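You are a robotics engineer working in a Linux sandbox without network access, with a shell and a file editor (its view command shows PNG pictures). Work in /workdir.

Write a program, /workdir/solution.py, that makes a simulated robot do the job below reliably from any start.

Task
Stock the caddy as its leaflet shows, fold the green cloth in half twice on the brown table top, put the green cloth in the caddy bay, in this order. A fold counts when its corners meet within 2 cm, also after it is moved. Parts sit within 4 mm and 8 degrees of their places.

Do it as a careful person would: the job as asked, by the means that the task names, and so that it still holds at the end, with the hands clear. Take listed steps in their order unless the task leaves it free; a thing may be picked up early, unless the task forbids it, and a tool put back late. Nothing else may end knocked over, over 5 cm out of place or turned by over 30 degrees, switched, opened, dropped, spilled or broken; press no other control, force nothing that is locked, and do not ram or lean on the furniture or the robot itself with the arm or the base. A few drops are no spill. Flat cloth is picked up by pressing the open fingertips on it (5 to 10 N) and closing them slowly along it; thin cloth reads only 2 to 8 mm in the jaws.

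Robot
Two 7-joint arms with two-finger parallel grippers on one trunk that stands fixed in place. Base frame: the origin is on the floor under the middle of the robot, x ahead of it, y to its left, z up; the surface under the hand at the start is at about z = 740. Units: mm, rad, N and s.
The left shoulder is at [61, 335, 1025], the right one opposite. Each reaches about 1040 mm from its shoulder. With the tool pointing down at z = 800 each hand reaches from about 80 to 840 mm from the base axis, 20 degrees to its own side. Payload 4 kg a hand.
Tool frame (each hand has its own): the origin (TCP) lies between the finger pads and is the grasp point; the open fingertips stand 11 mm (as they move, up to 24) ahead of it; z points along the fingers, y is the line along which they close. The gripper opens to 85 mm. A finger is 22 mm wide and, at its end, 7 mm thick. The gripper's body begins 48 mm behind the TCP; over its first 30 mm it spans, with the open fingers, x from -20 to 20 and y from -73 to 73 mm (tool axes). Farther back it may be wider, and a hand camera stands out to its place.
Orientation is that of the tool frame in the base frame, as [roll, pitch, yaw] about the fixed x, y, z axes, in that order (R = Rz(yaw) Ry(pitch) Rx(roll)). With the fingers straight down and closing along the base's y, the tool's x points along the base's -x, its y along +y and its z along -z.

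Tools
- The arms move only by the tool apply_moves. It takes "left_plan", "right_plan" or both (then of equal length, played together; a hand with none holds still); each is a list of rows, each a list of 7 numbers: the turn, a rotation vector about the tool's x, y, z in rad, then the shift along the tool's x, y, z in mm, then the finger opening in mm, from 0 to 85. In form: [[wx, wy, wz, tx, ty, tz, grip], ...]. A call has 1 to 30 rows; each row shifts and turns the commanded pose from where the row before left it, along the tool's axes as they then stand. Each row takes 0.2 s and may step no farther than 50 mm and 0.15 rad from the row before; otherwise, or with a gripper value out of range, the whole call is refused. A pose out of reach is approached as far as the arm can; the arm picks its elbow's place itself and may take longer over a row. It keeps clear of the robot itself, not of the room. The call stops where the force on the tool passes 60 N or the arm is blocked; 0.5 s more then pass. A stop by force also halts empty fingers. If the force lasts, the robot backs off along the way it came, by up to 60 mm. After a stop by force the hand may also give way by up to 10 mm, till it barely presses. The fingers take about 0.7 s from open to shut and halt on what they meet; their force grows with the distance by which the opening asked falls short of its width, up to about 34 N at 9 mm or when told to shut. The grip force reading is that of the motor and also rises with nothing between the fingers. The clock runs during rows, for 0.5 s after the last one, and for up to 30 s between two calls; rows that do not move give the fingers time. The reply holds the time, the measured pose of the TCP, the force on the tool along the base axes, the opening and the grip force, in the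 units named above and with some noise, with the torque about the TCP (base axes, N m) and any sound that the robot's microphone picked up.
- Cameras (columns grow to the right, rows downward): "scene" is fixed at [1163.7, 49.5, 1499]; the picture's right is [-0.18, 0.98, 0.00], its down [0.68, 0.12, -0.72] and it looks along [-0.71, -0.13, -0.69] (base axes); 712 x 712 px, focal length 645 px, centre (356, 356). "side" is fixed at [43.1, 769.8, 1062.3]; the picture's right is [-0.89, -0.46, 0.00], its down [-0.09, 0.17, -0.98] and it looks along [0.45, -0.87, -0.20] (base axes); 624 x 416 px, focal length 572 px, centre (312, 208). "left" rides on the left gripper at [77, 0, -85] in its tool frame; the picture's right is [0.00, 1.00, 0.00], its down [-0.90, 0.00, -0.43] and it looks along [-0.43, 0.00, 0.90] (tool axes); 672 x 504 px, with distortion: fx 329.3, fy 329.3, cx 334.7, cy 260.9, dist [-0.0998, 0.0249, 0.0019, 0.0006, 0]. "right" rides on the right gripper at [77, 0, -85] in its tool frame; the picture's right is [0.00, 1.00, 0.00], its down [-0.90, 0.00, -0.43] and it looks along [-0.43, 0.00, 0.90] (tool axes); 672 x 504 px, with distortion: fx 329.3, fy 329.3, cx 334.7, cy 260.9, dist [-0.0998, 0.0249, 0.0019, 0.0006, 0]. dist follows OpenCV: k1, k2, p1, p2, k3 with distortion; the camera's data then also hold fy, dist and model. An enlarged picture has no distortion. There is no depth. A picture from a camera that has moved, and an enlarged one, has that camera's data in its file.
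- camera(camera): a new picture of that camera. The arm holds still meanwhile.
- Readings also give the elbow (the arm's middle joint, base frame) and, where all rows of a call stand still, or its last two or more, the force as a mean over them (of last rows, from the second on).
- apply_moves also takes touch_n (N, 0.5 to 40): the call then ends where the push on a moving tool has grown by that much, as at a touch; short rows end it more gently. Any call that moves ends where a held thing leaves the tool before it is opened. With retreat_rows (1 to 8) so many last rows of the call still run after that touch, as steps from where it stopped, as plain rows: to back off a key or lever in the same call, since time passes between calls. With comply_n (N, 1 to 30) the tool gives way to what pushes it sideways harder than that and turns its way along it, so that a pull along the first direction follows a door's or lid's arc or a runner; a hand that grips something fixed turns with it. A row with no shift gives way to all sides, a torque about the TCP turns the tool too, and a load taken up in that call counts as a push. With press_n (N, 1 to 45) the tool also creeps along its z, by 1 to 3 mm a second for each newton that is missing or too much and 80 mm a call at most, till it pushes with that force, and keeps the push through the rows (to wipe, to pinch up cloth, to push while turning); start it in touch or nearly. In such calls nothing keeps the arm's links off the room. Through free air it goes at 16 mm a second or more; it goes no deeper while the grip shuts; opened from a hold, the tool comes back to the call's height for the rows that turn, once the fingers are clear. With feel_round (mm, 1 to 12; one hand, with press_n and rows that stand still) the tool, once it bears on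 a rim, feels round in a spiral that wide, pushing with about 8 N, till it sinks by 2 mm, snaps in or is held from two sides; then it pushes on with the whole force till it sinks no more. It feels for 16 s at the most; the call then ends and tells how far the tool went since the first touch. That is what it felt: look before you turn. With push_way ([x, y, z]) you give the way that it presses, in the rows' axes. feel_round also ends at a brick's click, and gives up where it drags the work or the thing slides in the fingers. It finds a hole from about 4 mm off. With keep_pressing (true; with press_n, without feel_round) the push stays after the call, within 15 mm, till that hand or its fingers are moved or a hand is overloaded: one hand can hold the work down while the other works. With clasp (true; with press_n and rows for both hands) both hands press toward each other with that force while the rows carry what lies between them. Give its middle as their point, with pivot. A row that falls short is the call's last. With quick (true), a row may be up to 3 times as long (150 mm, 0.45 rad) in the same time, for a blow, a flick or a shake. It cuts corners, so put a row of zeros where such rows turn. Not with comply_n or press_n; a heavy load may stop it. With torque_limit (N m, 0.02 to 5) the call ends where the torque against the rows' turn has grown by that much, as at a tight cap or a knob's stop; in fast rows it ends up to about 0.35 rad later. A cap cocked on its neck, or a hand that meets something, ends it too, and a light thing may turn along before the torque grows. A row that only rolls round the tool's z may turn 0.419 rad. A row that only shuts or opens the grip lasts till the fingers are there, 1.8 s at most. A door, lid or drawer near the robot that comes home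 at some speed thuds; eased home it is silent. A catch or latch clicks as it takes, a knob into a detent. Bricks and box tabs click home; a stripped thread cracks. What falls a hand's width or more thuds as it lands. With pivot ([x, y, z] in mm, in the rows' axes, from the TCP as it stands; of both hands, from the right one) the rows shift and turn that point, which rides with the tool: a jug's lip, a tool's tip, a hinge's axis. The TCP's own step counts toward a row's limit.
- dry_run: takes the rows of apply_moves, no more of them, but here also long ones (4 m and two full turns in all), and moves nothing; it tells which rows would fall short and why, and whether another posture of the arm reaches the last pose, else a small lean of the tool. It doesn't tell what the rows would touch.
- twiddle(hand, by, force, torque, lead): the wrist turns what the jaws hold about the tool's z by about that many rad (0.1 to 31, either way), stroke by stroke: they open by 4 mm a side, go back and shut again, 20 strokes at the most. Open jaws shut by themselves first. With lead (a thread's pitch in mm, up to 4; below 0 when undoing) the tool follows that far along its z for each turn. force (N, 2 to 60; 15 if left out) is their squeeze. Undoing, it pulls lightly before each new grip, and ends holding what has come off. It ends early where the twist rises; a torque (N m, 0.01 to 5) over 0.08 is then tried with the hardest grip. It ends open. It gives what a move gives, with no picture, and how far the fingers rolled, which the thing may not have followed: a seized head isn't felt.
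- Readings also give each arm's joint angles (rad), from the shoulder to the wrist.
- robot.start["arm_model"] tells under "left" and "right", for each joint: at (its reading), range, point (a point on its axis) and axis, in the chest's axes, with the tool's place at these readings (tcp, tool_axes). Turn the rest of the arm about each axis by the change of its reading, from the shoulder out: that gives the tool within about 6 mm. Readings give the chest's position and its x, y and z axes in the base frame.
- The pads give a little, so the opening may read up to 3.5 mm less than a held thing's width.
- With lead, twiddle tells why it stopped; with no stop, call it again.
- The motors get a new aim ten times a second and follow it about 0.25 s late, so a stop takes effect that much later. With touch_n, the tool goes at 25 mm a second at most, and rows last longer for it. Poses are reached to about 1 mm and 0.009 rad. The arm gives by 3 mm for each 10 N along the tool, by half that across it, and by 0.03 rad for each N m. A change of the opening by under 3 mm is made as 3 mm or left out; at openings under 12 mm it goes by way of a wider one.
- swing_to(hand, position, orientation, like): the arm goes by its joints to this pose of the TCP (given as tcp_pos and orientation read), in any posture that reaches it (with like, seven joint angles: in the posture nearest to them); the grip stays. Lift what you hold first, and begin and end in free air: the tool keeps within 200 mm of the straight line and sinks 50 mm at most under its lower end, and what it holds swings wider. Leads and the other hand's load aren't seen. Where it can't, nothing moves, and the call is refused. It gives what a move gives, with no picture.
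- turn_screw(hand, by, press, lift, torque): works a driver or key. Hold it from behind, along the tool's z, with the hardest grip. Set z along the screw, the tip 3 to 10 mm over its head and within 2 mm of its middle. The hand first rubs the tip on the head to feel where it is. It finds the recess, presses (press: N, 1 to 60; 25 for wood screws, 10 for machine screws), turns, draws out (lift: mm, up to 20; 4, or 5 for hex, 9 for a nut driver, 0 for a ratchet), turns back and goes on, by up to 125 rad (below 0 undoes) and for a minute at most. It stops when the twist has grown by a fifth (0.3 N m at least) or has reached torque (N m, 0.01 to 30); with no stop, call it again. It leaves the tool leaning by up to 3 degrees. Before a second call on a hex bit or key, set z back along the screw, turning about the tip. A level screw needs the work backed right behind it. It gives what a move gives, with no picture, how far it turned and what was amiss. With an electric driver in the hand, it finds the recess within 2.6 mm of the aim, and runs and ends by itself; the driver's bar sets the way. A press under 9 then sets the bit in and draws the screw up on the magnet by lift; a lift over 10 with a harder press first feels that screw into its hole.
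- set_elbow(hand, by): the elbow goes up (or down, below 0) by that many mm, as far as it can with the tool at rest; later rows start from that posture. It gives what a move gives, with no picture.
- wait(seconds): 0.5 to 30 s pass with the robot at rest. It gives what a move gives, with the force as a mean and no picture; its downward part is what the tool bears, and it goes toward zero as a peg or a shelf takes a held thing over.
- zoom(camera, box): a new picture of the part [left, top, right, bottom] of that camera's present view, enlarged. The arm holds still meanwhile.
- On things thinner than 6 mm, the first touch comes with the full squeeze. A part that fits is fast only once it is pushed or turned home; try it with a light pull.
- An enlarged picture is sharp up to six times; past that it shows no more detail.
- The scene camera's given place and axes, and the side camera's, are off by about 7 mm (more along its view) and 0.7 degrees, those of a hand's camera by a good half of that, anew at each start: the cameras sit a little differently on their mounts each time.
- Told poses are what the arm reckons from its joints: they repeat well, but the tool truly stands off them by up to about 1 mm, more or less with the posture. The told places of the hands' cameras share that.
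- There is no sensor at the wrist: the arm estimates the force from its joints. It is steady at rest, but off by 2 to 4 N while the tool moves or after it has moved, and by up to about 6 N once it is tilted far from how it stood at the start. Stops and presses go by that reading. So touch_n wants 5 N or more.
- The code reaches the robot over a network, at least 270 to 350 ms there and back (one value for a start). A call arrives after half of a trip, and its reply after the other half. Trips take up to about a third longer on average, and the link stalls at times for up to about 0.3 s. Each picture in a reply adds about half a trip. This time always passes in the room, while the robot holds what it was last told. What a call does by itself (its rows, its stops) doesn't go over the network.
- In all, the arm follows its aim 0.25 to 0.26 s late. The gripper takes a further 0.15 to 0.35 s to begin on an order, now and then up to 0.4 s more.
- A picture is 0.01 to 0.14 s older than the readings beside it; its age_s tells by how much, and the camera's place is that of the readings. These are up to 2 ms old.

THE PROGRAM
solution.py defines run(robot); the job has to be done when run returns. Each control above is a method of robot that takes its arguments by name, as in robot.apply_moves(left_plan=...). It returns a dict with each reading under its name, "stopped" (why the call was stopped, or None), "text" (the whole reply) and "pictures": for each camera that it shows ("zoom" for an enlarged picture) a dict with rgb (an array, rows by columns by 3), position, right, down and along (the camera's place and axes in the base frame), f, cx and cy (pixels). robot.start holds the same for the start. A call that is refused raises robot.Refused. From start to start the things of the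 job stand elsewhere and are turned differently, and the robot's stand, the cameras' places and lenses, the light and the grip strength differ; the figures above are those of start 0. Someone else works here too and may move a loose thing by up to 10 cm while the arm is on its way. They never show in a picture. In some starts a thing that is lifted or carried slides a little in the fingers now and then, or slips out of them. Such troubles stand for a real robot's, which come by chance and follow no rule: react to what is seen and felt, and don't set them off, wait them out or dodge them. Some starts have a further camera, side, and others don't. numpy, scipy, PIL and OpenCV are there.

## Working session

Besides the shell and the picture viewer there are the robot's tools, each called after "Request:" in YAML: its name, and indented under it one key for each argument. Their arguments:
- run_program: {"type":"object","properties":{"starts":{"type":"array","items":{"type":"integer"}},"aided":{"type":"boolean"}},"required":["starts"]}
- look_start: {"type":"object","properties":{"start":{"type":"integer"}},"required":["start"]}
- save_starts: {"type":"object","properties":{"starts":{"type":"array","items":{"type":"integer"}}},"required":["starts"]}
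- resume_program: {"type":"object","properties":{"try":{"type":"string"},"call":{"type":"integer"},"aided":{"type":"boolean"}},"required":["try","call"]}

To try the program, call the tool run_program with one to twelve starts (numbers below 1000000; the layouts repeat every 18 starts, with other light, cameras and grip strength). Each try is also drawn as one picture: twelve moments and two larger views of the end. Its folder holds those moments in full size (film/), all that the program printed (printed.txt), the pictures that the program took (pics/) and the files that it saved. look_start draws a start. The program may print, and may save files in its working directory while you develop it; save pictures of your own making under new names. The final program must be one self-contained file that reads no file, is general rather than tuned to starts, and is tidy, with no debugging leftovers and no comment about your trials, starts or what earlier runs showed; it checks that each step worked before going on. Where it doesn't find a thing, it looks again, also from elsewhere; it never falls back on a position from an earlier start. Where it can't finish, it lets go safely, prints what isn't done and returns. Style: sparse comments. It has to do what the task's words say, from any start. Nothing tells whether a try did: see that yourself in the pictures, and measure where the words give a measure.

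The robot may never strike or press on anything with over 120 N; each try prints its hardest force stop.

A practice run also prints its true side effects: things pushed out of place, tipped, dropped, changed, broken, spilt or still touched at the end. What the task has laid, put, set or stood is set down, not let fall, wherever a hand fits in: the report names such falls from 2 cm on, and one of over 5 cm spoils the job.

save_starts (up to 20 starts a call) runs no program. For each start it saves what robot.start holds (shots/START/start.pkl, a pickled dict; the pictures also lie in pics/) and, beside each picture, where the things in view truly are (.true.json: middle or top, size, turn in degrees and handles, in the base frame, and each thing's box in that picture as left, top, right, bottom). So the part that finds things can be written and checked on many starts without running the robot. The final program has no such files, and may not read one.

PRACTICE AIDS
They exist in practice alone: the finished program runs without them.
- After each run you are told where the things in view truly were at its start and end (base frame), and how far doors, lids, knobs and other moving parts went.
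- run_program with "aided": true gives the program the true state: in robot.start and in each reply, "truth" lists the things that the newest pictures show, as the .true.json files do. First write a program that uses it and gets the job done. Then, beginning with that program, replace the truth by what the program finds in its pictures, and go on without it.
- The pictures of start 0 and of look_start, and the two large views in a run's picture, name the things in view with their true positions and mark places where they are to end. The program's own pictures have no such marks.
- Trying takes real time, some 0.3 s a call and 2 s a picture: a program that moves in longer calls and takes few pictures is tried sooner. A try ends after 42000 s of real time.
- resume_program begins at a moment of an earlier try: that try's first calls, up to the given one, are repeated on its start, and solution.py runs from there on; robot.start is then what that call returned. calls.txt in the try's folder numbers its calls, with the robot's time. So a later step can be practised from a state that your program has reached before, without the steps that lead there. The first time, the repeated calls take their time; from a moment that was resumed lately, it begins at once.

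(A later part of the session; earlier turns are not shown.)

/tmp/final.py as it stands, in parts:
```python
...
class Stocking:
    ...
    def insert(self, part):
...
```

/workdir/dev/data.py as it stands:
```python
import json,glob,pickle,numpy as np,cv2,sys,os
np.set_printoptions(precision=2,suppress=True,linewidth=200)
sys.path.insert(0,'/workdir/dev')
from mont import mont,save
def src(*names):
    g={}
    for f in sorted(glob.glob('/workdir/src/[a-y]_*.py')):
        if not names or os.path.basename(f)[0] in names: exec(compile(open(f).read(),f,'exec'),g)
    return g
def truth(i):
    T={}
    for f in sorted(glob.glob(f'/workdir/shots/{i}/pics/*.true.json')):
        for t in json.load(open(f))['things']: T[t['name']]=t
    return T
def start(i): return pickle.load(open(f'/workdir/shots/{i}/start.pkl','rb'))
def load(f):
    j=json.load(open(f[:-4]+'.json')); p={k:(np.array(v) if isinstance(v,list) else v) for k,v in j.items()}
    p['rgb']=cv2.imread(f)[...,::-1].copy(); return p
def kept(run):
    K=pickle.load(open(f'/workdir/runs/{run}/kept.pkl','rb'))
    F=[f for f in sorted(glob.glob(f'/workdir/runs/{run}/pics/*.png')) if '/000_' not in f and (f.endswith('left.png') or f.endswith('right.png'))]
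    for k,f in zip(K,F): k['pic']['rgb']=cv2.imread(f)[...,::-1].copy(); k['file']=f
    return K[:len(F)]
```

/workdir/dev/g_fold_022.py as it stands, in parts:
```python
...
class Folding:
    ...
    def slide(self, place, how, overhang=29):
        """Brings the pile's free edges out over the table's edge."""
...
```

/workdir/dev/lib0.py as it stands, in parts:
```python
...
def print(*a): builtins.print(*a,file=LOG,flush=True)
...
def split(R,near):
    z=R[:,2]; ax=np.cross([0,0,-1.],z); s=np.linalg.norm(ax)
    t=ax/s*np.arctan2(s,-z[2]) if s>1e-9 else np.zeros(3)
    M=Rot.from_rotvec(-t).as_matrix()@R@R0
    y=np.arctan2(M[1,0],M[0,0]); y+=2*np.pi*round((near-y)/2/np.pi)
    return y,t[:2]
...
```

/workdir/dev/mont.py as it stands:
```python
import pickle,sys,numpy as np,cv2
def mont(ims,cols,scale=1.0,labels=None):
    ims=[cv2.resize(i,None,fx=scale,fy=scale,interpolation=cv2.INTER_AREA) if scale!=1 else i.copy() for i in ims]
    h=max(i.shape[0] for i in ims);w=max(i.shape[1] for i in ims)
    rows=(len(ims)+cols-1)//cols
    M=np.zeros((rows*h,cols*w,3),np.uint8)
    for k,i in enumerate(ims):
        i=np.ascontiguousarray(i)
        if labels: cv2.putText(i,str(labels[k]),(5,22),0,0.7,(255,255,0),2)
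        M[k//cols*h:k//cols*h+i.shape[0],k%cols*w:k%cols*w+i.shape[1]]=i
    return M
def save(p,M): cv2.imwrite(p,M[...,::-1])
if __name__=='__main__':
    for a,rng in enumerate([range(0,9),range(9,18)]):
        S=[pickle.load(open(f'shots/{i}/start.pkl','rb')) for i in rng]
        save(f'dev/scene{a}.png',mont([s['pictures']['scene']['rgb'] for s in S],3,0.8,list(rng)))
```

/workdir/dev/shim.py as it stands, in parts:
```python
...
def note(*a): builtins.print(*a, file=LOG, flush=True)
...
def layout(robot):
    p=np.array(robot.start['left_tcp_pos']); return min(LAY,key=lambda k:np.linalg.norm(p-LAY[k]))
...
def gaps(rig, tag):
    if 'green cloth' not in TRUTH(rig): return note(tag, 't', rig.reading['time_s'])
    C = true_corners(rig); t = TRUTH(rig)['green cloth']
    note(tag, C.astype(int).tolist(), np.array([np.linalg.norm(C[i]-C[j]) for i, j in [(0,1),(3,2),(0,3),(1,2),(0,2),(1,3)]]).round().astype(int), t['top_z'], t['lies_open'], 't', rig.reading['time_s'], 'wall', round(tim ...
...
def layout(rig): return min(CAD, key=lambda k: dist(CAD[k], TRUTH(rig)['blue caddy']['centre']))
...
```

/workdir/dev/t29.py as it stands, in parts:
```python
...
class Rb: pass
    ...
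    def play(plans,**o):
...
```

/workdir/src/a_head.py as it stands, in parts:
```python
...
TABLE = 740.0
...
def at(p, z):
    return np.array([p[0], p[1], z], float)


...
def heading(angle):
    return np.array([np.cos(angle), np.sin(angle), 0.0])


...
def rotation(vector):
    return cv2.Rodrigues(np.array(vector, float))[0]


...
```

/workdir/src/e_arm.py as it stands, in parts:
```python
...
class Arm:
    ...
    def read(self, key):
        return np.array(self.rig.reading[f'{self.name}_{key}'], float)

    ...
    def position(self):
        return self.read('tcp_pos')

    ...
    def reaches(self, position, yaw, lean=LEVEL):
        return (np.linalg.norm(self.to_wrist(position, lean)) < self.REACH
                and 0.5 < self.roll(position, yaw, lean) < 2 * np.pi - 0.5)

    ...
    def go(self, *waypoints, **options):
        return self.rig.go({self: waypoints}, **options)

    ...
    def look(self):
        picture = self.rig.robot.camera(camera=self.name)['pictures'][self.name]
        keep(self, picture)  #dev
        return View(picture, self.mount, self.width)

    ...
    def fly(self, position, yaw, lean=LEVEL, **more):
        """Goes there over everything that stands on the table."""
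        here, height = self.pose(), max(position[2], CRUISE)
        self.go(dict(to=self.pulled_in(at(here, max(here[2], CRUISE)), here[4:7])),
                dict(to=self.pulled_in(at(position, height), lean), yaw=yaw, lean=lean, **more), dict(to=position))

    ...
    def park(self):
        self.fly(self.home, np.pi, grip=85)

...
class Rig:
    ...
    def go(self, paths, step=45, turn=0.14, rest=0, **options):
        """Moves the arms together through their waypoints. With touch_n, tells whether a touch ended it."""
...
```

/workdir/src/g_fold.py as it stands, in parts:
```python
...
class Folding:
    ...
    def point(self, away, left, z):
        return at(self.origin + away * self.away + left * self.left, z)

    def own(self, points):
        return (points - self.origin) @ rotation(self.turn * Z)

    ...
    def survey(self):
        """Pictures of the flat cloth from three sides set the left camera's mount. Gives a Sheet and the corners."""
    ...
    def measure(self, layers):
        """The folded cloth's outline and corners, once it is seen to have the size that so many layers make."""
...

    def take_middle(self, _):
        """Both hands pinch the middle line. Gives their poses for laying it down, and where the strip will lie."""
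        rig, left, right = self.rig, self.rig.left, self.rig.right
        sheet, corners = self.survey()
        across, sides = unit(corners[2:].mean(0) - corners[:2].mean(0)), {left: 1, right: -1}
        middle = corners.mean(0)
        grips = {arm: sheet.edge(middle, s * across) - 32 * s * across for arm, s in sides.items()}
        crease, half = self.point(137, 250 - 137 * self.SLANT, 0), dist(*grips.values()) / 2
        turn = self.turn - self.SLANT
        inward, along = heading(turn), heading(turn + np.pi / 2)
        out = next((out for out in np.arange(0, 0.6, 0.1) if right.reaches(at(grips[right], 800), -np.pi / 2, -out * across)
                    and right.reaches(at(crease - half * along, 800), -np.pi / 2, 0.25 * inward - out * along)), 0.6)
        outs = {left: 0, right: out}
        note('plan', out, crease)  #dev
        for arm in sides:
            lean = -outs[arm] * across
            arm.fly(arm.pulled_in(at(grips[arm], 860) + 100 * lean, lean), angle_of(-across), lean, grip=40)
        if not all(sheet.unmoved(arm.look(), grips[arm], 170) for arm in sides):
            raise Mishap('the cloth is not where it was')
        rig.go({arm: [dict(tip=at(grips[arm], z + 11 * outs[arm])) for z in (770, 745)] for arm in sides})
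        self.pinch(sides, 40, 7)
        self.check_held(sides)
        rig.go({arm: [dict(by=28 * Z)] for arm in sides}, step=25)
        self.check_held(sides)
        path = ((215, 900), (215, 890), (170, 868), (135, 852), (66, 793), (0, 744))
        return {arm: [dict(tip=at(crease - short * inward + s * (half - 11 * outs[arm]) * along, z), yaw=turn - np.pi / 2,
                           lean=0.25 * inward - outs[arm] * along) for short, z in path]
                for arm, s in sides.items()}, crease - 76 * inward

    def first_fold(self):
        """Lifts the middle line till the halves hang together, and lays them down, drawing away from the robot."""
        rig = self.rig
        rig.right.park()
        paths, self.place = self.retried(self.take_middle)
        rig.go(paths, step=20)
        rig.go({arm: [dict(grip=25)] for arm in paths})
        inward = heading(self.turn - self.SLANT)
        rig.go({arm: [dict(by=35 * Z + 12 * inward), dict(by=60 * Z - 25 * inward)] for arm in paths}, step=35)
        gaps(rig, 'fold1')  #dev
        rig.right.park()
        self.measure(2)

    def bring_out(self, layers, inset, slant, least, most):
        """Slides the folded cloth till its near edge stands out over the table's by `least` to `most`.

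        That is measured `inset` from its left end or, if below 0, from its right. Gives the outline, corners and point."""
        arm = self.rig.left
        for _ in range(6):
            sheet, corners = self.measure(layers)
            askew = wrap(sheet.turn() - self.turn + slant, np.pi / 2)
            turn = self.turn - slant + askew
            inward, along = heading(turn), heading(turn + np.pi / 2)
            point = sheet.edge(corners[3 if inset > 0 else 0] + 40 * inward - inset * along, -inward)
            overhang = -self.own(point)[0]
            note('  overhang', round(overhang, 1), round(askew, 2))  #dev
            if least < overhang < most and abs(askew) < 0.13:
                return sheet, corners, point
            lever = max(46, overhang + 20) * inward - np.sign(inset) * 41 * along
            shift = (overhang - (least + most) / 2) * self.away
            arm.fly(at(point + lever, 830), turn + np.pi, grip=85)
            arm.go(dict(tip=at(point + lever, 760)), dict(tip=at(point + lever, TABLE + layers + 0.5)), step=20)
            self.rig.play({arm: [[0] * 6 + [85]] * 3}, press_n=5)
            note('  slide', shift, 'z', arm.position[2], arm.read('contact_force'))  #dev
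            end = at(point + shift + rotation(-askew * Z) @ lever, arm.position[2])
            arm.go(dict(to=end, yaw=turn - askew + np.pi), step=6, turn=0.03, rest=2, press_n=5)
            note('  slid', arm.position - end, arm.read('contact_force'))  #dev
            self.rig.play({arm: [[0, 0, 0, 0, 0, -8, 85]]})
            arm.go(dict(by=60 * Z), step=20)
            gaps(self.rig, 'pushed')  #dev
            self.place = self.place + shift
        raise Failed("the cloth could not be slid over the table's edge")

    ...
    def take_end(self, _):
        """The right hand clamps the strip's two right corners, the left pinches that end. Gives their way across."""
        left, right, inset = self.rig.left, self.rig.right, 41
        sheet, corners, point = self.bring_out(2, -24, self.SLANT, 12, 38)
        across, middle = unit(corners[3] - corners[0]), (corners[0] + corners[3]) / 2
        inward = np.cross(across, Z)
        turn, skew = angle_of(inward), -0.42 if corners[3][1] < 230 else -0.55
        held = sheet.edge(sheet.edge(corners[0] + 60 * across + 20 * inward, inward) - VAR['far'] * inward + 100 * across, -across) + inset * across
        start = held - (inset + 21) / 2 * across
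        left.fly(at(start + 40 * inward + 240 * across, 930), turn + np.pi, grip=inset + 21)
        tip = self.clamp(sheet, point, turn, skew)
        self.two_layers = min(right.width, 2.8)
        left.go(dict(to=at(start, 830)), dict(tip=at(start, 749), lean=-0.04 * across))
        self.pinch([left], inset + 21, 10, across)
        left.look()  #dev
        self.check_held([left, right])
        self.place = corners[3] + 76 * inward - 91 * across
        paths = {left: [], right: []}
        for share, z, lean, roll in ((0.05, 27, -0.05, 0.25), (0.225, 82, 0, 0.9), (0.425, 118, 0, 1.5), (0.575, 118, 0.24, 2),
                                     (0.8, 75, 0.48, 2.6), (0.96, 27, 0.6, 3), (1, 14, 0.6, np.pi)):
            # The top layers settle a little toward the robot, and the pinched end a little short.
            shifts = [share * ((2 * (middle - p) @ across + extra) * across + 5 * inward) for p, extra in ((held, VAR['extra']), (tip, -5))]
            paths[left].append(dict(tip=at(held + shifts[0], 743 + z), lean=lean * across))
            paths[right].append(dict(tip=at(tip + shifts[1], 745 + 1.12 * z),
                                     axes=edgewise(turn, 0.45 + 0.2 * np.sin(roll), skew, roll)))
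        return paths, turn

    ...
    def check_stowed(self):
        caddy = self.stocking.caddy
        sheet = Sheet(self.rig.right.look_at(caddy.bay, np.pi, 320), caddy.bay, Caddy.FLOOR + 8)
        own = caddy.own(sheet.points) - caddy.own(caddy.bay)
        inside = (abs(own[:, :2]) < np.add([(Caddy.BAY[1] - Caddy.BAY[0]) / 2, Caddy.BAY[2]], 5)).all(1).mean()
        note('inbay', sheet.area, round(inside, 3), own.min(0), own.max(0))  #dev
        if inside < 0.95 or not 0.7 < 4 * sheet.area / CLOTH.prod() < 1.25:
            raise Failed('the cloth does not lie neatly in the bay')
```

View /workdir/dev/a.png

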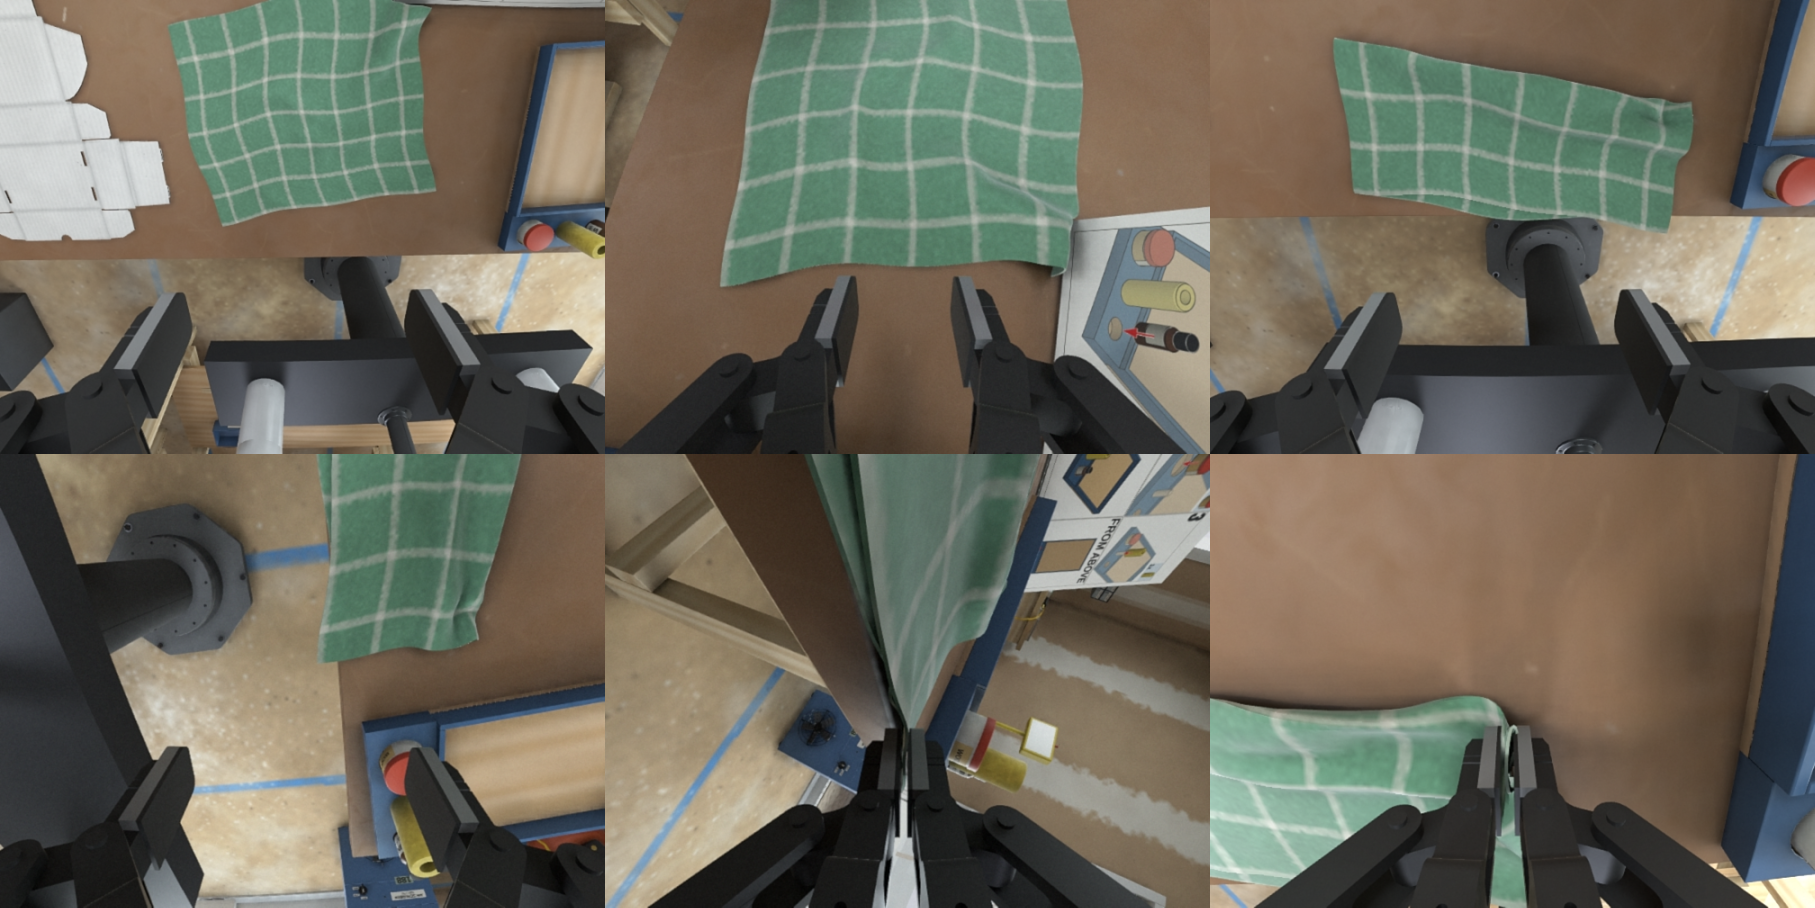

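```bash
cd /workdir; for r in runs/02[35]_* runs/030_*; do echo $(basename $r) $(grep -E "^plan" $r/log.txt | cut -c1-9) $(grep -E "^pinch" $r/log.txt | head -2 | sed 's/pinch//' ) $(grep -E "^fold1" $r/log.txt | sed 's/.*\]\] //' | cut -c1-9); done; sed -n 80,100p runs/030_start235/calls.txt | cut -c1-260
```

```text
023_start181 plan 0.5 left [648.9 377.2 765.3] F [-0.9 -1.2 6. ] w 2.3 5.9 right [694.1 79.9 767.4] F [-1.7 -0.3 8.5] w 2.3 6.1 [ 10 6
023_start183 plan 0.0 left [545.1 307.8 765.2] F [-1.6 0.5 6.9] w 2.4 6.1 right [548.9 5. 765.1] F [-2.1 1.1 7.5] w 2.7 4.1 [ 10 7
023_start185 plan 0.0 left [568.3 397.9 765.6] F [ 1.2 -0.2 7.8] w 2.9 4.9 right [564.9 96.6 765.4] F [0. 1.2 6.2] w 3.2 4.9 [ 10 7
023_start186 plan 0.0 left [521.2 249.6 765.4] F [-1.3 -0.2 6.8] w 2.8 4.1 right [524. -52.4 765.4] F [-0.4 0.5 6.6] w 2.8 4.5 [ 10 7
023_start187 plan 0.0 left [539.2 356.3 765.3] F [-2.7 0.3 7.3] w 2.9 6.0 right [541.5 53.9 765.3] F [-1.3 -1.1 6.2] w 2.2 39.5 [ 10 7
023_start188 plan 0.0 left [513.3 286.2 765.2] F [-0.8 -0.2 6.6] w 2.9 4.6 right [544.3 -15.2 765.5] F [-0.9 -1.2 7.2] w 2.3 6.7 [ 10 7
023_start189 plan 0.0 left [555.3 275.5 765.6] F [0.1 1.1 7. ] w 2.9 5.4 right [620.7 -17.4 765.1] F [-2.2 1.5 7.2] w 2.9 4.0 [ 48 26
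023_start191
023_start192 plan 0.0 left [501.4 301.9 765.5] F [1.2 0.6 6.4] w 2.4 9.8 right [564.8 6. 765.6] F [-1.1 -1.1 6.8] w 2.4 7.0 [ 10 7
023_start193 plan 0.0 left [561.8 265.5 765.9] F [0.8 0.9 7.2] w 3.2 2.5 right [599.2 -34.1 765.9] F [1.2 0.9 6.2] w 2.4 4.3 [ 10 7
023_start194 plan 0.0 left [595.3 357.3 765.6] F [1.5 0.1 6.9] w 2.3 6.9 right [613.9 55. 765.3] F [-1.1 -1.2 6.9] w 2.3 8.9 [ 10 7
023_start195 plan 0.0 left [593.4 338. 765.3] F [-2.4 1.2 8.1] w 2.4 9.2 right [582.8 36.2 766.1] F [0.4 0.3 6.2] w 2.4 7.9 [ 10 7
025_start216 plan 0.0 left [549.1 279.7 765.2] F [ 0.8 -1.3 7.5] w 2.5 6.3 right [540.4 -21.8 765.6] F [0.2 0.5 7. ] w 2.5 6.7 [ 11 7
025_start217 plan 0.6 left [649.1 379.7 765.7] F [-0.7 0.4 8.1] w 2.7 4.7 right [698.5 84.9 767.3] F [-0.9 -1. 7.3] w 3.1 6.9 [ 10 5
025_start218 plan 0.0 left [567.1 282. 765.5] F [-0.7 4.7 6.8] w 2.3 8.0 right [493. -11. 765.2] F [2.2 0.2 6.9] w 2.3 6.1 [ 10 8
025_start219 plan 0.0 left [549.3 310.4 765.7] F [-0.4 -1. 8.1] w 2.9 5.4 right [554.2 8. 765. ] F [-1.6 -0.8 7.2] w 2.0 35.1 [ 10 7
025_start220 plan 0.0 left [593.8 255.6 765.5] F [ 0.4 -0.7 6.3] w 2.3 6.4 right [571.4 -45.4 765.5] F [1.9 1.4 5.9] w 2.7 4.7 [ 10 6
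025_start221 plan 0.0 left [570.7 399.1 765.6] F [0.3 0.5 6.6] w 3.6 3.2 right [566.5 96.8 764.9] F [-2.2 1.2 6.8] w 3.2 3.2 [ 10 7
025_start222 plan 0.0 left [520.3 247.8 765.5] F [ 0.1 -0.1 7.2] w 3.9 2.8 right [524.5 -53.4 765.7] F [-0.9 2.7 6.9] w 3.9 3.3 [ 10 6
025_start223 plan 0.0 left [539.4 355.1 765.4] F [0.9 1.2 6.5] w 3.3 3.0 right [542.5 54.5 765.6] F [-1.5 0.1 7.3] w 3.3 2.5 [ 12 6
025_start224 plan 0.0 left [514. 286.2 766.1] F [-1.6 0.1 6.6] w 2.4 11.8 right [545.4 -13.6 765.4] F [ 1.7 -0.5 6.9] w 2.4 10.6 [ 11 7
025_start225 plan 0.0 left [557.8 275. 764.9] F [-0.5 1. 7.9] w 2.4 9.2 right [626.2 -18.8 766.1] F [-0.9 0.6 6.9] w 2.4 6.2 [ 9 7
025_start226 plan 0.0 left [552.2 311.8 765.5] F [-1.4 -0.5 6.8] w 2.7 4.8 right [528.2 11.3 765.7] F [-1. 0.4 6.9] w 2.3 9.0 [ 10 6
025_start227 plan 0.0 left [526. 247.4 766.2] F [-0.9 -0.8 6.9] w 2.3 7.0 right [568.4 -51.5 765.5] F [ 0.1 -0.5 6.9] w 2.6 4.3 [ 10 7
030_start234 plan 0.0 left [551.8 276.5 766.1] F [-1.2 -0.5 7.7] w 2.4 6.5 right [540.3 -24.3 765.4] F [1.6 1.5 8.1] w 2.8 4.3 [ 12 8
030_start235 plan 0.6 left [649.7 380.6 765.5] F [-0.6 -1.6 5.9] w 2.3 28.1 right [702.9 85.9 766.8] F [0.3 0.2 8.5] w 3.3 4.9 [ 20 2
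030_start236 plan 0.0 left [564.6 281. 765.9] F [-0.8 0.8 6.7] w 3.1 3.5 right [492.6 -11.4 765.4] F [-0.9 -1. 8. ] w 3.1 3.9 [ 9 8
030_start237 plan 0.0 left [545.8 308.2 765.2] F [-1.1 -2.3 7.5] w 2.0 42.9 right [552.1 7.8 765. ] F [-1.4 1.3 6.9] w 2.3 9.3 [ 10 7
030_start238 plan 0.0 left [594.5 254.4 766.2] F [0.5 0.2 5.8] w 2.7 4.9 right [572.4 -46.5 765.7] F [-2.1 -1.3 7. ] w 2.3 9.5 [ 10 7
030_start239 plan 0.0 left [571.8 397.3 765.5] F [-1.6 0. 7.4] w 3.1 3.6 right [566.8 96.2 764.5] F [-0.7 0.4 6.9] w 2.8 5.1 [ 10 7
030_start246 plan 0.0 left [502.1 303.5 765.3] F [-0.9 -1. 5.9] w 2.2 9.2 right [565.8 8.7 765.5] F [-1. -0.2 6.5] w 2.2 7.6 [ 10 7
030_start247 plan 0.0 left [566.5 264.9 766.6] F [-1. -0.5 7.1] w 2.8 5.3 right [602.6 -34.1 765. ] F [0.6 0.4 5.9] w 2.8 2.4 [ 10 7
030_start248 plan 0.0 left [597. 359. 765.6] F [-0.4 -0.2 6.9] w 2.4 5.8 right [614.3 57.7 765.7] F [-1.5 -1.3 6.5] w 2.4 6.8 [ 10 8
030_start249 plan 0.0 left [594. 334.9 765.3] F [1.9 0.6 6.5] w 2.3 9.1 right [586.8 33. 765.3] F [-1.9 0.2 6.9] w 2.3 7.9 [ 10 5
030_start250 plan 0.0 left [566.2 324.2 765.3] F [-0.4 -0.8 7.5] w 2.4 5.0 right [600.1 20.5 764.9] F [-1.6 -0.4 7.6] w 2.4 7.7 [ 10 8
030_start251 plan 0.0 left [571.3 223.5 765.6] F [-2.4 -0.1 7. ] w 3.2 2.7 right [538.8 -76.5 764.6] F [-3.5 -0.3 7.6] w 2.8 4.6 [ 10 7
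80 174.8 s apply_moves
81 175.2 s camera
82 177.5 s apply_moves
83 181.2 s apply_moves
84 181.6 s camera
85 184.7 s apply_moves
86 186.2 s apply_moves
87 186.7 s camera
88 191.8 s apply_moves
89 192.2 s camera
90 194.9 s apply_moves
91 196.5 s apply_moves
92 200.0 s apply_moves
93 201.1 s apply_moves
94 201.5 s camera
95 208.6 s apply_moves
96 210.8 s apply_moves
97 212.2 s apply_moves
98 215.4 s apply_moves
99 216.9 s apply_moves
100 218.6 s apply_moves
```

```bash
cd /workdir; python3 - <<'E'
import sys; sys.path.insert(0,'dev')
from data import *
import re
E={}
for r in sorted(glob.glob('runs/02[2-5]_*')+glob.glob('runs/030_*')):
    for l in open(r+'/log.txt'):
        m=re.match(r'  edge \S+ \[ *(\S+)',l)
        if m: E[int(r.split('start')[1])%18]=float(m[1])
for i in range(18):
    T=truth(i); C=np.array(T['green cloth']['own_corners'])
    lf=[t for n,t in T.items() if 'leaflet' in n]
    print(i,'edge',E.get(i),'room',(C[:,0].min()-E.get(i,0)).round(),'mid',C.mean(0)[:2].round(),'turn',T['green cloth'].get('turn'),C[:,:2].round().ravel(),'caddy',np.round(T['blue caddy']['centre'][:2]), [np.round(t['centre'][:2]) for t in lf])
print(T.keys())
E
cat dev/x11.py; cat src/h_main.py; cat dev/build.sh dev/final.sh
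```

```text
0 edge 331.5 room 54.0 mid [542. 116.] turn None [386. -67. 691. -67. 699. 298. 394. 298.] caddy [ 570. -308.] []
1 edge 430.9 room 64.0 mid [664. 219.] turn None [555.  15. 810.  69. 796. 417. 495. 374.] caddy [ 617. -214.] []
2 edge 331.0 room 1.0 mid [524. 122.] turn None [332. -22. 630. -87. 716. 267. 418. 332.] caddy [ 559. -338.] []
3 edge 379.1 room 14.0 mid [549. 145.] turn None [400. -44. 705. -30. 697. 334. 393. 321.] caddy [ 586. -272.] []
4 edge 331.8 room 83.0 mid [580.  92.] turn None [415. -83. 719. -98. 746. 266. 441. 281.] caddy [ 513. -364.] []
5 edge 380.9 room 31.0 mid [568. 234.] turn None [412.  51. 717.  53. 723. 418. 418. 415.] caddy [ 610. -221.] [array([905.,  70.])]
6 edge 329.5 room 38.0 mid [522.  86.] turn None [ 371. -101.  676.  -91.  672.  273.  368.  263.] caddy [ 521. -358.] []
7 edge 330.8 room 55.0 mid [540. 190.] turn None [389.   3. 694.  13. 690. 377. 386. 368.] caddy [ 538. -224.] [array([873., 107.])]
8 edge 329.5 room 32.0 mid [530. 123.] turn None [397. -77. 700. -40. 664. 323. 361. 286.] caddy [ 556. -333.] []
9 edge 382.2 room 20.0 mid [591. 116.] turn None [ 485. -100.  780.  -24.  697.  331.  402.  255.] caddy [ 604. -321.] []
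10 edge 329.5 room 42.0 mid [538. 150.] turn None [371. -24. 676. -41. 705. 323. 400. 340.] caddy [ 553. -318.] []
11 edge 331.9 room 37.0 mid [547.  88.] turn None [ 424. -119.  724.  -66.  670.  294.  369.  242.] caddy [ 550. -361.] []
12 edge 329.8 room 19.0 mid [536. 143.] turn None [426. -71. 722.   0. 646. 356. 349. 286.] caddy [ 587. -319.] [array([ 903., -122.])]
13 edge 384.1 room 25.0 mid [582. 102.] turn None [ 454. -102.  756.  -57.  711.  305.  409.  260.] caddy [ 600. -366.] []
14 edge 431.1 room 10.0 mid [605. 196.] turn None [465.   0. 769.  27. 745. 391. 441. 364.] caddy [ 668. -265.] []
15 edge 329.7 room 100.0 mid [588. 173.] turn None [430.  -8. 734. -10. 745. 354. 442. 357.] caddy [ 571. -253.] []
16 edge 381.0 room 30.0 mid [582. 159.] turn None [452. -43. 754.  -1. 712. 361. 411. 318.] caddy [ 568. -298.] []
17 edge 332.5 room 48.0 mid [551.  62.] turn None [ 380. -107.  684. -132.  722.  231.  418.  255.] caddy [ 545. -367.] []
dict_keys(['blue caddy', 'filler tub', 'roller sleeve', 'stain bottle', 'green cloth', 'brown table top', 'caddy bay', 'white mailer right inner wall'])
VAR = {}
_run = run
def run(robot):
    k = layout(Rig(robot)); n = LAYS.index(k)
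    VAR.update(choose(n)); note('VAR', k, VAR)
    _run(robot)
LAYS = [0, 1, 2, 3, 4, 5, 12, 13, 14, 15, 16, 17]
def choose(n): return dict(far=(31, 20)[n % 2], extra=(6, 15)[n // 2 % 2])


def run(robot):
    rig = Rig(robot)
    stocking = Stocking(rig)
    folding = Folding(rig, stocking)
    steps = {'find the caddy': stocking.survey,
             **{f'seat the {part.name}': partial(stocking.stock, part) for part in stocking.parts},
             'fold the cloth once': folding.first_fold, 'fold it again': folding.second_fold,
             'lay it in the bay': folding.stow}
    for number, step in enumerate(steps.values()):
        note('STEP', list(steps)[number], 't', rig.reading['time_s'], 'wall', round(time.time() - T0))  #dev
        try:
            step()
        except Exception as failure:
            import traceback; note('ERR', repr(failure), traceback.format_exc()); rig.fixed_views()  #dev
            print(f'Stopped, because {failure}. Not done: {", ".join(list(steps)[number:])}.')
            break
    try:
        rig.withdraw()
    except Failed as failure:
        print(f'The hands could not be parked, because {failure}.')
#!/bin/bash
# build.sh exp.py : dev build
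cd /workdir; cat src/[a-y]_*.py dev/shim.py "$@" > solution.py; python3 -m pyflakes solution.py 2>/dev/null | head; python3 -c "compile(open('solution.py').read(),'s','exec')"
#!/bin/bash
cd /workdir; cat src/[a-y]_*.py | grep -v '#dev$' | sed 's/except Mishap as mishap:/except Mishap:/' > ${1:-solution.py}; python3 -m pyflakes ${1:-solution.py}; python3 -c "compile(open('${1:-solution.py}').read(),'s','exec')"; wc -l ${1:-solution.py}
```

```bash
cd /workdir; cp src/g_fold.py dev/g_fold_030.py; python3 - <<'E'
s=open('src/g_fold.py').read()
old=s[s.index("            arm.fly(at(point + lever, 830), turn + np.pi, grip=85)\n"):s.index("            gaps(self.rig, 'pushed')  #dev\n")]
s=s.replace(old,"            self.slide(point + lever, turn, point + shift + rotation(-askew * Z) @ lever, turn - askew, layers)\n")
s=s.replace('''or, if below 0, from its right. Gives the outline, corners and point."""
        arm = self.rig.left
''','''or, if below 0, from its right. Gives the outline, corners and point."""
''')
s=s.replace('''    def take_middle(self, _):
''','''    def slide(self, start, turn, end, end_turn, layers):
        """Presses the left hand's open fingertips on the cloth and slides it over the table."""
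        arm = self.rig.left
        arm.fly(at(start, 830), turn + np.pi, grip=85)
        arm.go(dict(tip=at(start, 760)), dict(tip=at(start, TABLE + layers + 0.5)), step=20)
        self.rig.play({arm: [[0] * 6 + [85]] * 3}, press_n=5)
        note('  slide', end - start, 'z', arm.position[2], arm.read('contact_force'))  #dev
        arm.go(dict(to=at(end, arm.position[2]), yaw=end_turn + np.pi), step=6, turn=0.03, rest=2, press_n=5)
        note('  slid', arm.position - end, arm.read('contact_force'))  #dev
        self.rig.play({arm: [[0, 0, 0, 0, 0, -8, 85]]})
        arm.go(dict(by=60 * Z), step=20)

    def bring_near(self):
        """Draws the flat cloth toward the robot if it lies far out, which also pulls out rucks. Gives the survey."""
        sheet, corners = self.survey()
        spot = (2 * corners[0] + corners[3]) / 3 + 35 * self.away
        room = self.own(spot)[0] - 60
        if room < 25 or self.rig.right.reaches(at(corners[:2].mean(0) + 40 * self.left, 800), -np.pi / 2):
            return sheet, corners
        self.slide(spot, self.turn, spot - room * self.away, self.turn, 1)
        gaps(self.rig, 'drawn')  #dev
        self.place = self.place - room * self.away
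        return self.survey()

    def take_middle(self, _):
''')
s=s.replace('''        sheet, corners = self.survey()
        across, sides''','''        sheet, corners = self.bring_near()
        across, sides''')
s=s.replace("VAR['far'] * inward","20 * inward")
s=s.replace('''            shifts = [share * ((2 * (middle - p) @ across + extra) * across + 5 * inward) for p, extra in ((held, VAR['extra']), (tip, -5))]
''','''            shifts = [share * ((2 * (middle - p) @ across + extra) * across + out * inward) for p, extra, out in ((held, VAR['extra'], VAR['out']), (tip, -5, 5))]
''')
s=s.replace('''        right.park()
        self.measure(4)
''','''        right.park()
        self.measure(4)
        nadir(left, self.measure(4)[1][2], self.turn + np.pi, 'N2')  #dev
''')
s=s.replace('''        if inside < 0.95 or''','''        nadir(self.rig.right, sheet.corners(0)[1], np.pi, 'N3')  #dev
        if inside < 0.95 or''')
open('src/g_fold.py','w').write(s)
E
cat >> dev/shim.py <<'E'
def nadir(arm, p, yaw, tag):
    if not np.isfinite(p).all(): return
    arm.fly(at(p, TABLE + 115) + 77 * heading(yaw), yaw); arm.look(); note(tag, len(KEPT) - 1, p.round(1).tolist())
E
cat > dev/x11.py <<'E'
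VAR = {}
_run = run
def run(robot):
    k = layout(Rig(robot)); n = LAYS.index(k) if k != 1 else int(robot.start['pictures']['scene']['position'][0] * 10) % 4
    VAR.update(choose(n)); note('VAR', k, VAR)
    _run(robot)
LAYS = [0, 2, 3, 6, 7, 8, 9, 10, 11]
def choose(n): return dict(extra=(40, 27)[n % 2], out=(12, 5)[n // 2 % 2])
E
cat dev/t29.py; git diff --no-index dev/g_fold_030.py src/g_fold.py | head -120; dev/build.sh dev/x11.py
```

```text
# kinematic mock of the cloth part: checks reach and hand-hand distance for all layouts
import sys; sys.path.insert(0,'dev')
from data import *
g=src(); notes=[]; g.update(note=lambda *a:notes.append(a),gaps=lambda *a:None,peek=lambda *a:None,AIDED=lambda r:False); globals().update(g)
class Rb: pass
VERB=len(sys.argv)>1; WH=[None]; np.set_printoptions(precision=0,suppress=True)
def mock(rig,stat,cad):
    def play(plans,**o):
        for k in range(len(next(iter(plans.values())))):
            for arm,rows in plans.items():
                r=np.array(rows[k],float); A=arm.axes; p=arm.position+A@r[3:6]; A=A@rotation(r[:3]); arm.grip=r[6]; rig.reading[f'{arm.name}_grip_width']=r[6] or 4.5
                assert np.linalg.norm(r[:3])<0.15 and np.linalg.norm(r[3:6])<50 and 0<=r[6]<=85,r
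                rig.reading[f'{arm.name}_tcp_pos']=p; rig.reading[f'{arm.name}_orientation']=Rotation.from_matrix(A).as_euler('xyz')
                yaw,lean=yaw_and_lean(A); stat[arm.name]=max(stat.get(arm.name,0),np.linalg.norm(arm.to_wrist(p,lean)))
                if VERB and arm is rig.right and (np.linalg.norm(arm.to_wrist(p,lean))>712 or dist(rig.right.to_wrist(p,lean)+rig.right.shoulder,rig.left.shoulder)<115): print('   R',p,round(np.linalg.norm(arm.to_wrist(p,lean))),rig.right.to_wrist(p,lean)+rig.right.shoulder,rig.left.shoulder,round(arm.grip))
                stat['x']=min(stat.get('x',999),(arm.to_wrist(p,lean)+arm.shoulder)[0])
                stat['oll']=min(stat.get('oll',9),np.pi-abs(arm.roll(p,yaw,lean)-np.pi)) if np.linalg.norm(lean)<.7 else stat.get('oll',9); stat['base']=min(stat.get('base',999),dist(rig.right.to_wrist(p,lean)+rig.right.shoulder,rig.left.shoulder)) if arm is rig.right else stat.get('base',999)
            pts=[a.position+np.r_[hand_points(a.grip),[(*q[:2],z) for q in 46*ring(12) for z in range(-140,-330,-30)]]@a.axes.T for a in (rig.left,rig.right)]
            D=np.linalg.norm(pts[0][:,None]-pts[1],axis=-1); a_,b_=np.unravel_index(D.argmin(),D.shape)
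            if D.min()<stat.get('gap',999) and D.min()<25 and VERB: WH[0]=(round(D.min()),(pts[0][a_]-rig.left.position)@rig.left.axes,(pts[1][b_]-rig.right.position)@rig.right.axes,rig.left.position,rig.right.position,rig.left.grip,rig.right.grip)
            stat['gap']=min(stat.get('gap',999),D.min())
            P=np.r_[pts[0],pts[1]]; stat['parts']=min(stat.get('parts',999),clearance(P,stat['posts']))
            own=cad.own(P); outside=(abs(own[:,:2])-Caddy.HALF).max(1); inside=np.min([own[:,0]-Caddy.BAY[0],Caddy.BAY[1]-own[:,0],Caddy.BAY[2]-abs(own[:,1])],0)
            stat['wall']=min(stat.get('wall',99),np.max([outside,inside,own[:,2]-770],0).min())
            stat['table']=min(stat.get('table',99),np.maximum(P[:,2]-740,FRONT-P[:,0]).min())
    rig.play=play
class S:
    area=0
    def __init__(s,C,t=0): s.C=np.array(C,float); s.centre=s.C.mean(0); s.t=t
    def edge(s,o,w):
        P=s.C[:,:2].astype(np.float32); t=0
        while cv2.pointPolygonTest(P,tuple((o+t*w)[:2]),False)>0: t+=1
        return o+t*w
    def unmoved(s,*a): return True
    def turn(s): return s.t
for i in range(18):
    r=Rb(); r.start=start(i); rig=Rig(r); rig.reading=dict(rig.reading); T=truth(i); c=T['blue caddy']; cad=Caddy(*c['centre'][:2],np.radians(c['yaw']+90))
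    St=Rb(); St.caddy=cad; St.refit=lambda *a:True
    J=Folding(rig,St); C=np.array(T['green cloth']['own_corners']); L,R=rig.left,rig.right
    FRONT=T['brown table top']['top'][0]-350; J.note_edge(np.array([T['brown table top']['top'][0]-350,0,740]),X)
    for a in (L,R): rig.reading[f'{a.name}_tcp_pos']=a.home; rig.reading[f'{a.name}_orientation']=Rotation.from_matrix(attitude(np.pi)).as_euler('xyz'); a.look=lambda:None
    out=[]
    def phase(f):
        stat=dict(posts=[(cad.point(*p.seat),p.radius,p.seat[2]+p.height) for p in leaflet_parts()]); mock(rig,stat,cad); v=f(); del stat['posts']
        out.append(' '.join(f'{k[0]}{round(float(v),1 if k=="oll" else None)}' for k,v in stat.items())); return v
    def rect(a,b,c,d,sl): o=J.point(0,250,744); A=rotation(-sl*Z); return S([o+A@[x,y,0] for x,y in ((a,c),(b,c),(b,d),(a,d))],-sl)
    Q=[]
    def measure(n):
        s=Q.pop(0); L.go(dict(grip=85)); L.look_at(s.centre,np.pi,320); J.place=s.centre; return s,s.C
    J.measure=measure; J.survey=lambda:(S(C),C); J.check_stowed=lambda:R.look_at(cad.bay,np.pi,320)
    notes.clear(); J.pinch=lambda arms,*a:[a.go(dict(grip=0)) for a in arms]
    strip,pile,flush=rect(0,152,-182,182,.17),rect(0,152,0,182,.17),rect(-26,126,0,182,0)
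    Q[:]=[strip]; phase(J.first_fold)
    Q[:]=[strip,pile]; phase(J.second_fold); J.two_layers=2.5
    Q[:]=[pile,flush]; phase(lambda:(J.stow(),rig.withdraw()))
    if VERB:
        Q[:]=[strip]; phase(lambda:(J.take_end(1),rig.withdraw())); J.two_layers=2.5; Q[:]=[flush]; phase(lambda:(J.take_pile(3),rig.withdraw())); out=out[3:]
        print(WH[0]); WH[0]=None
    print(i,'out',round([n for n in notes if n[0]=='plan'][0][1],1),' | '.join(out))bash: git: command not found
```

```bash
cd /workdir; sed -i "s/AIDED=lambda r:False)/AIDED=lambda r:False,nadir=lambda *a:None,VAR=dict(extra=40,out=12))/; s/Q\[:\]=\[strip,pile\]; phase/Q[:]=[strip,pile,pile]; phase/" dev/t29.py; python3 dev/t29.py 2>&1 | cut -c1-220
```

```text
0 out 0.0 r595 x311 o1.3 b509 g161 p57 w44 t-1 l562 | l622 x28 o1.3 b231 g94 p11 w12 t3 r493 | l485 x28 o2.5 b165 g155 p99 w11 t3 r657
Traceback (most recent call last):
  File "/workdir/dev/t29.py", line 53, in <module>
    Q[:]=[strip]; phase(J.first_fold)
                  ~~~~~^^^^^^^^^^^^^^
  File "/workdir/dev/t29.py", line 44, in phase
    stat=dict(posts=[(cad.point(*p.seat),p.radius,p.seat[2]+p.height) for p in leaflet_parts()]); mock(rig,stat,cad); v=f(); del stat['posts']
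                                                                                                                        ~^^
  File "/workdir/src/g_fold.py", line 159, in first_fold
    paths, self.place = self.retried(self.take_middle)
                        ~~~~~~~~~~~~^^^^^^^^^^^^^^^^^^
  File "/workdir/src/g_fold.py", line 78, in retried
    return step(left_over)
  File "/workdir/src/g_fold.py", line 129, in take_middle
    sheet, corners = self.bring_near()
                     ~~~~~~~~~~~~~~~^^
  File "/workdir/src/g_fold.py", line 123, in bring_near
    self.place = self.place - room * self.away
                 ~~~~~~~~~~~^~~~~~~~~~~~~~~~~~
TypeError: unsupported operand type(s) for -: 'NoneType' and 'float'
```

```bash
cd /workdir; sed -i "s/J.measure=measure; J.survey/J.place=C.mean(0); J.measure=measure; J.survey/" dev/t29.py; python3 dev/t29.py 2>&1 | cut -c1-220
```

```text
0 out 0.0 r595 x311 o1.3 b509 g161 p57 w44 t-1 l562 | l622 x28 o1.3 b231 g94 p11 w12 t3 r493 | l485 x28 o2.5 b165 g155 p99 w11 t3 r657
1 out 0.3 r706 x380 o1.5 b542 g180 p61 w43 t-4 l636 | l628 x120 o1.1 b145 g95 p28 w25 t3 r589 | l530 x141 o2.4 b184 g80 p87 w5 t3 r706
2 out 0.0 r556 x311 o1.2 b527 g162 p99 w50 t-1 l568 | l638 x28 o1.3 b231 g94 p99 w12 t3 r490 | l493 x28 o2.5 b183 g175 p31 w11 t3 r635
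3 out 0.0 r617 x361 o1.5 b489 g161 p99 w64 t-1 l595 | l612 x70 o1.2 b168 g95 p99 w30 t3 r533 | l501 x81 o2.4 b166 g103 p52 w8 t3 r670
4 out 0.0 r604 x311 o1.2 b555 g162 p69 w47 t-1 l580 | l665 x28 o1.3 b231 g94 p21 w12 t3 r491 | l510 x28 o2.4 b214 g205 p99 w11 t3 r614
5 out 0.0 r682 x361 o1.6 b458 g161 p57 w51 t-1 l588 | l585 x70 o1.2 b129 g95 p13 w12 t3 r573 | l490 x89 o2.4 b166 g64 p90 w5 t4 r704
6 out 0.0 r563 x311 o1.2 b536 g161 p84 w58 t-1 l571 | l647 x28 o1.3 b229 g94 p35 w25 t3 r490 | l498 x28 o2.5 b194 g186 p99 w11 t3 r626
7 out 0.0 r637 x311 o1.6 b436 g161 p64 w47 t-1 l542 | l558 x20 o1.3 b135 g94 p20 w12 t3 r557 | l466 x36 o2.5 b162 g79 p95 w6 t4 r675
8 out 0.0 r600 x311 o1.2 b530 g159 p57 w44 t-1 l570 | l642 x28 o1.3 b231 g94 p12 w12 t3 r491 | l496 x28 o2.5 b186 g178 p99 w11 t3 r636
9 out 0.0 r670 x361 o1.2 b540 g156 p57 w48 t-1 l610 | l658 x78 o1.2 b244 g95 p14 w12 t3 r514 | l523 x78 o2.4 b188 g161 p99 w11 t4 r675
10 out 0.0 r603 x311 o1.3 b514 g162 p57 w48 t-1 l563 | l627 x28 o1.3 b231 g94 p18 w12 t3 r493 | l487 x28 o2.5 b168 g162 p99 w11 t3 r652
11 out 0.0 r603 x311 o1.2 b550 g158 p59 w47 t-1 l576 | l660 x28 o1.3 b229 g94 p19 w12 t3 r491 | l505 x28 o2.4 b210 g202 p99 w11 t3 r619
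12 out 0.0 r634 x311 o1.3 b509 g156 p51 w50 t-1 l562 | l621 x28 o1.3 b231 g94 p23 w12 t3 r493 | l484 x28 o2.5 b165 g155 p99 w11 t3 r678
13 out 0.0 r635 x361 o1.2 b575 g159 p57 w50 t-1 l623 | l689 x78 o1.2 b243 g95 p15 w12 t3 r511 | l541 x78 o2.4 b225 g200 p99 w11 t3 r658
14 out 0.0 r698 x380 o1.5 b533 g160 p57 w44 t-1 l646 | l658 x120 o1.1 b199 g95 p11 w12 t3 r539 | l546 x135 o2.3 b215 g115 p97 w7 t3 r689
15 out 0.0 r661 x311 o1.5 b463 g161 p99 w44 t-1 l563 | l581 x20 o1.3 b166 g94 p99 w12 t3 r526 | l466 x31 o2.5 b163 g107 p51 w8 t4 r650
16 out 0.0 r667 x361 o1.4 b516 g157 p67 w55 t-1 l602 | l637 x70 o1.2 b204 g95 p20 w12 t3 r514 | l512 x78 o2.4 b166 g135 p99 w10 t4 r681
17 out 0.0 r562 x311 o1.2 b557 g162 p61 w47 t-1 l581 | l666 x28 o1.3 b230 g94 p19 w12 t3 r491 | l510 x28 o2.4 b217 g208 p99 w11 t3 r614
```

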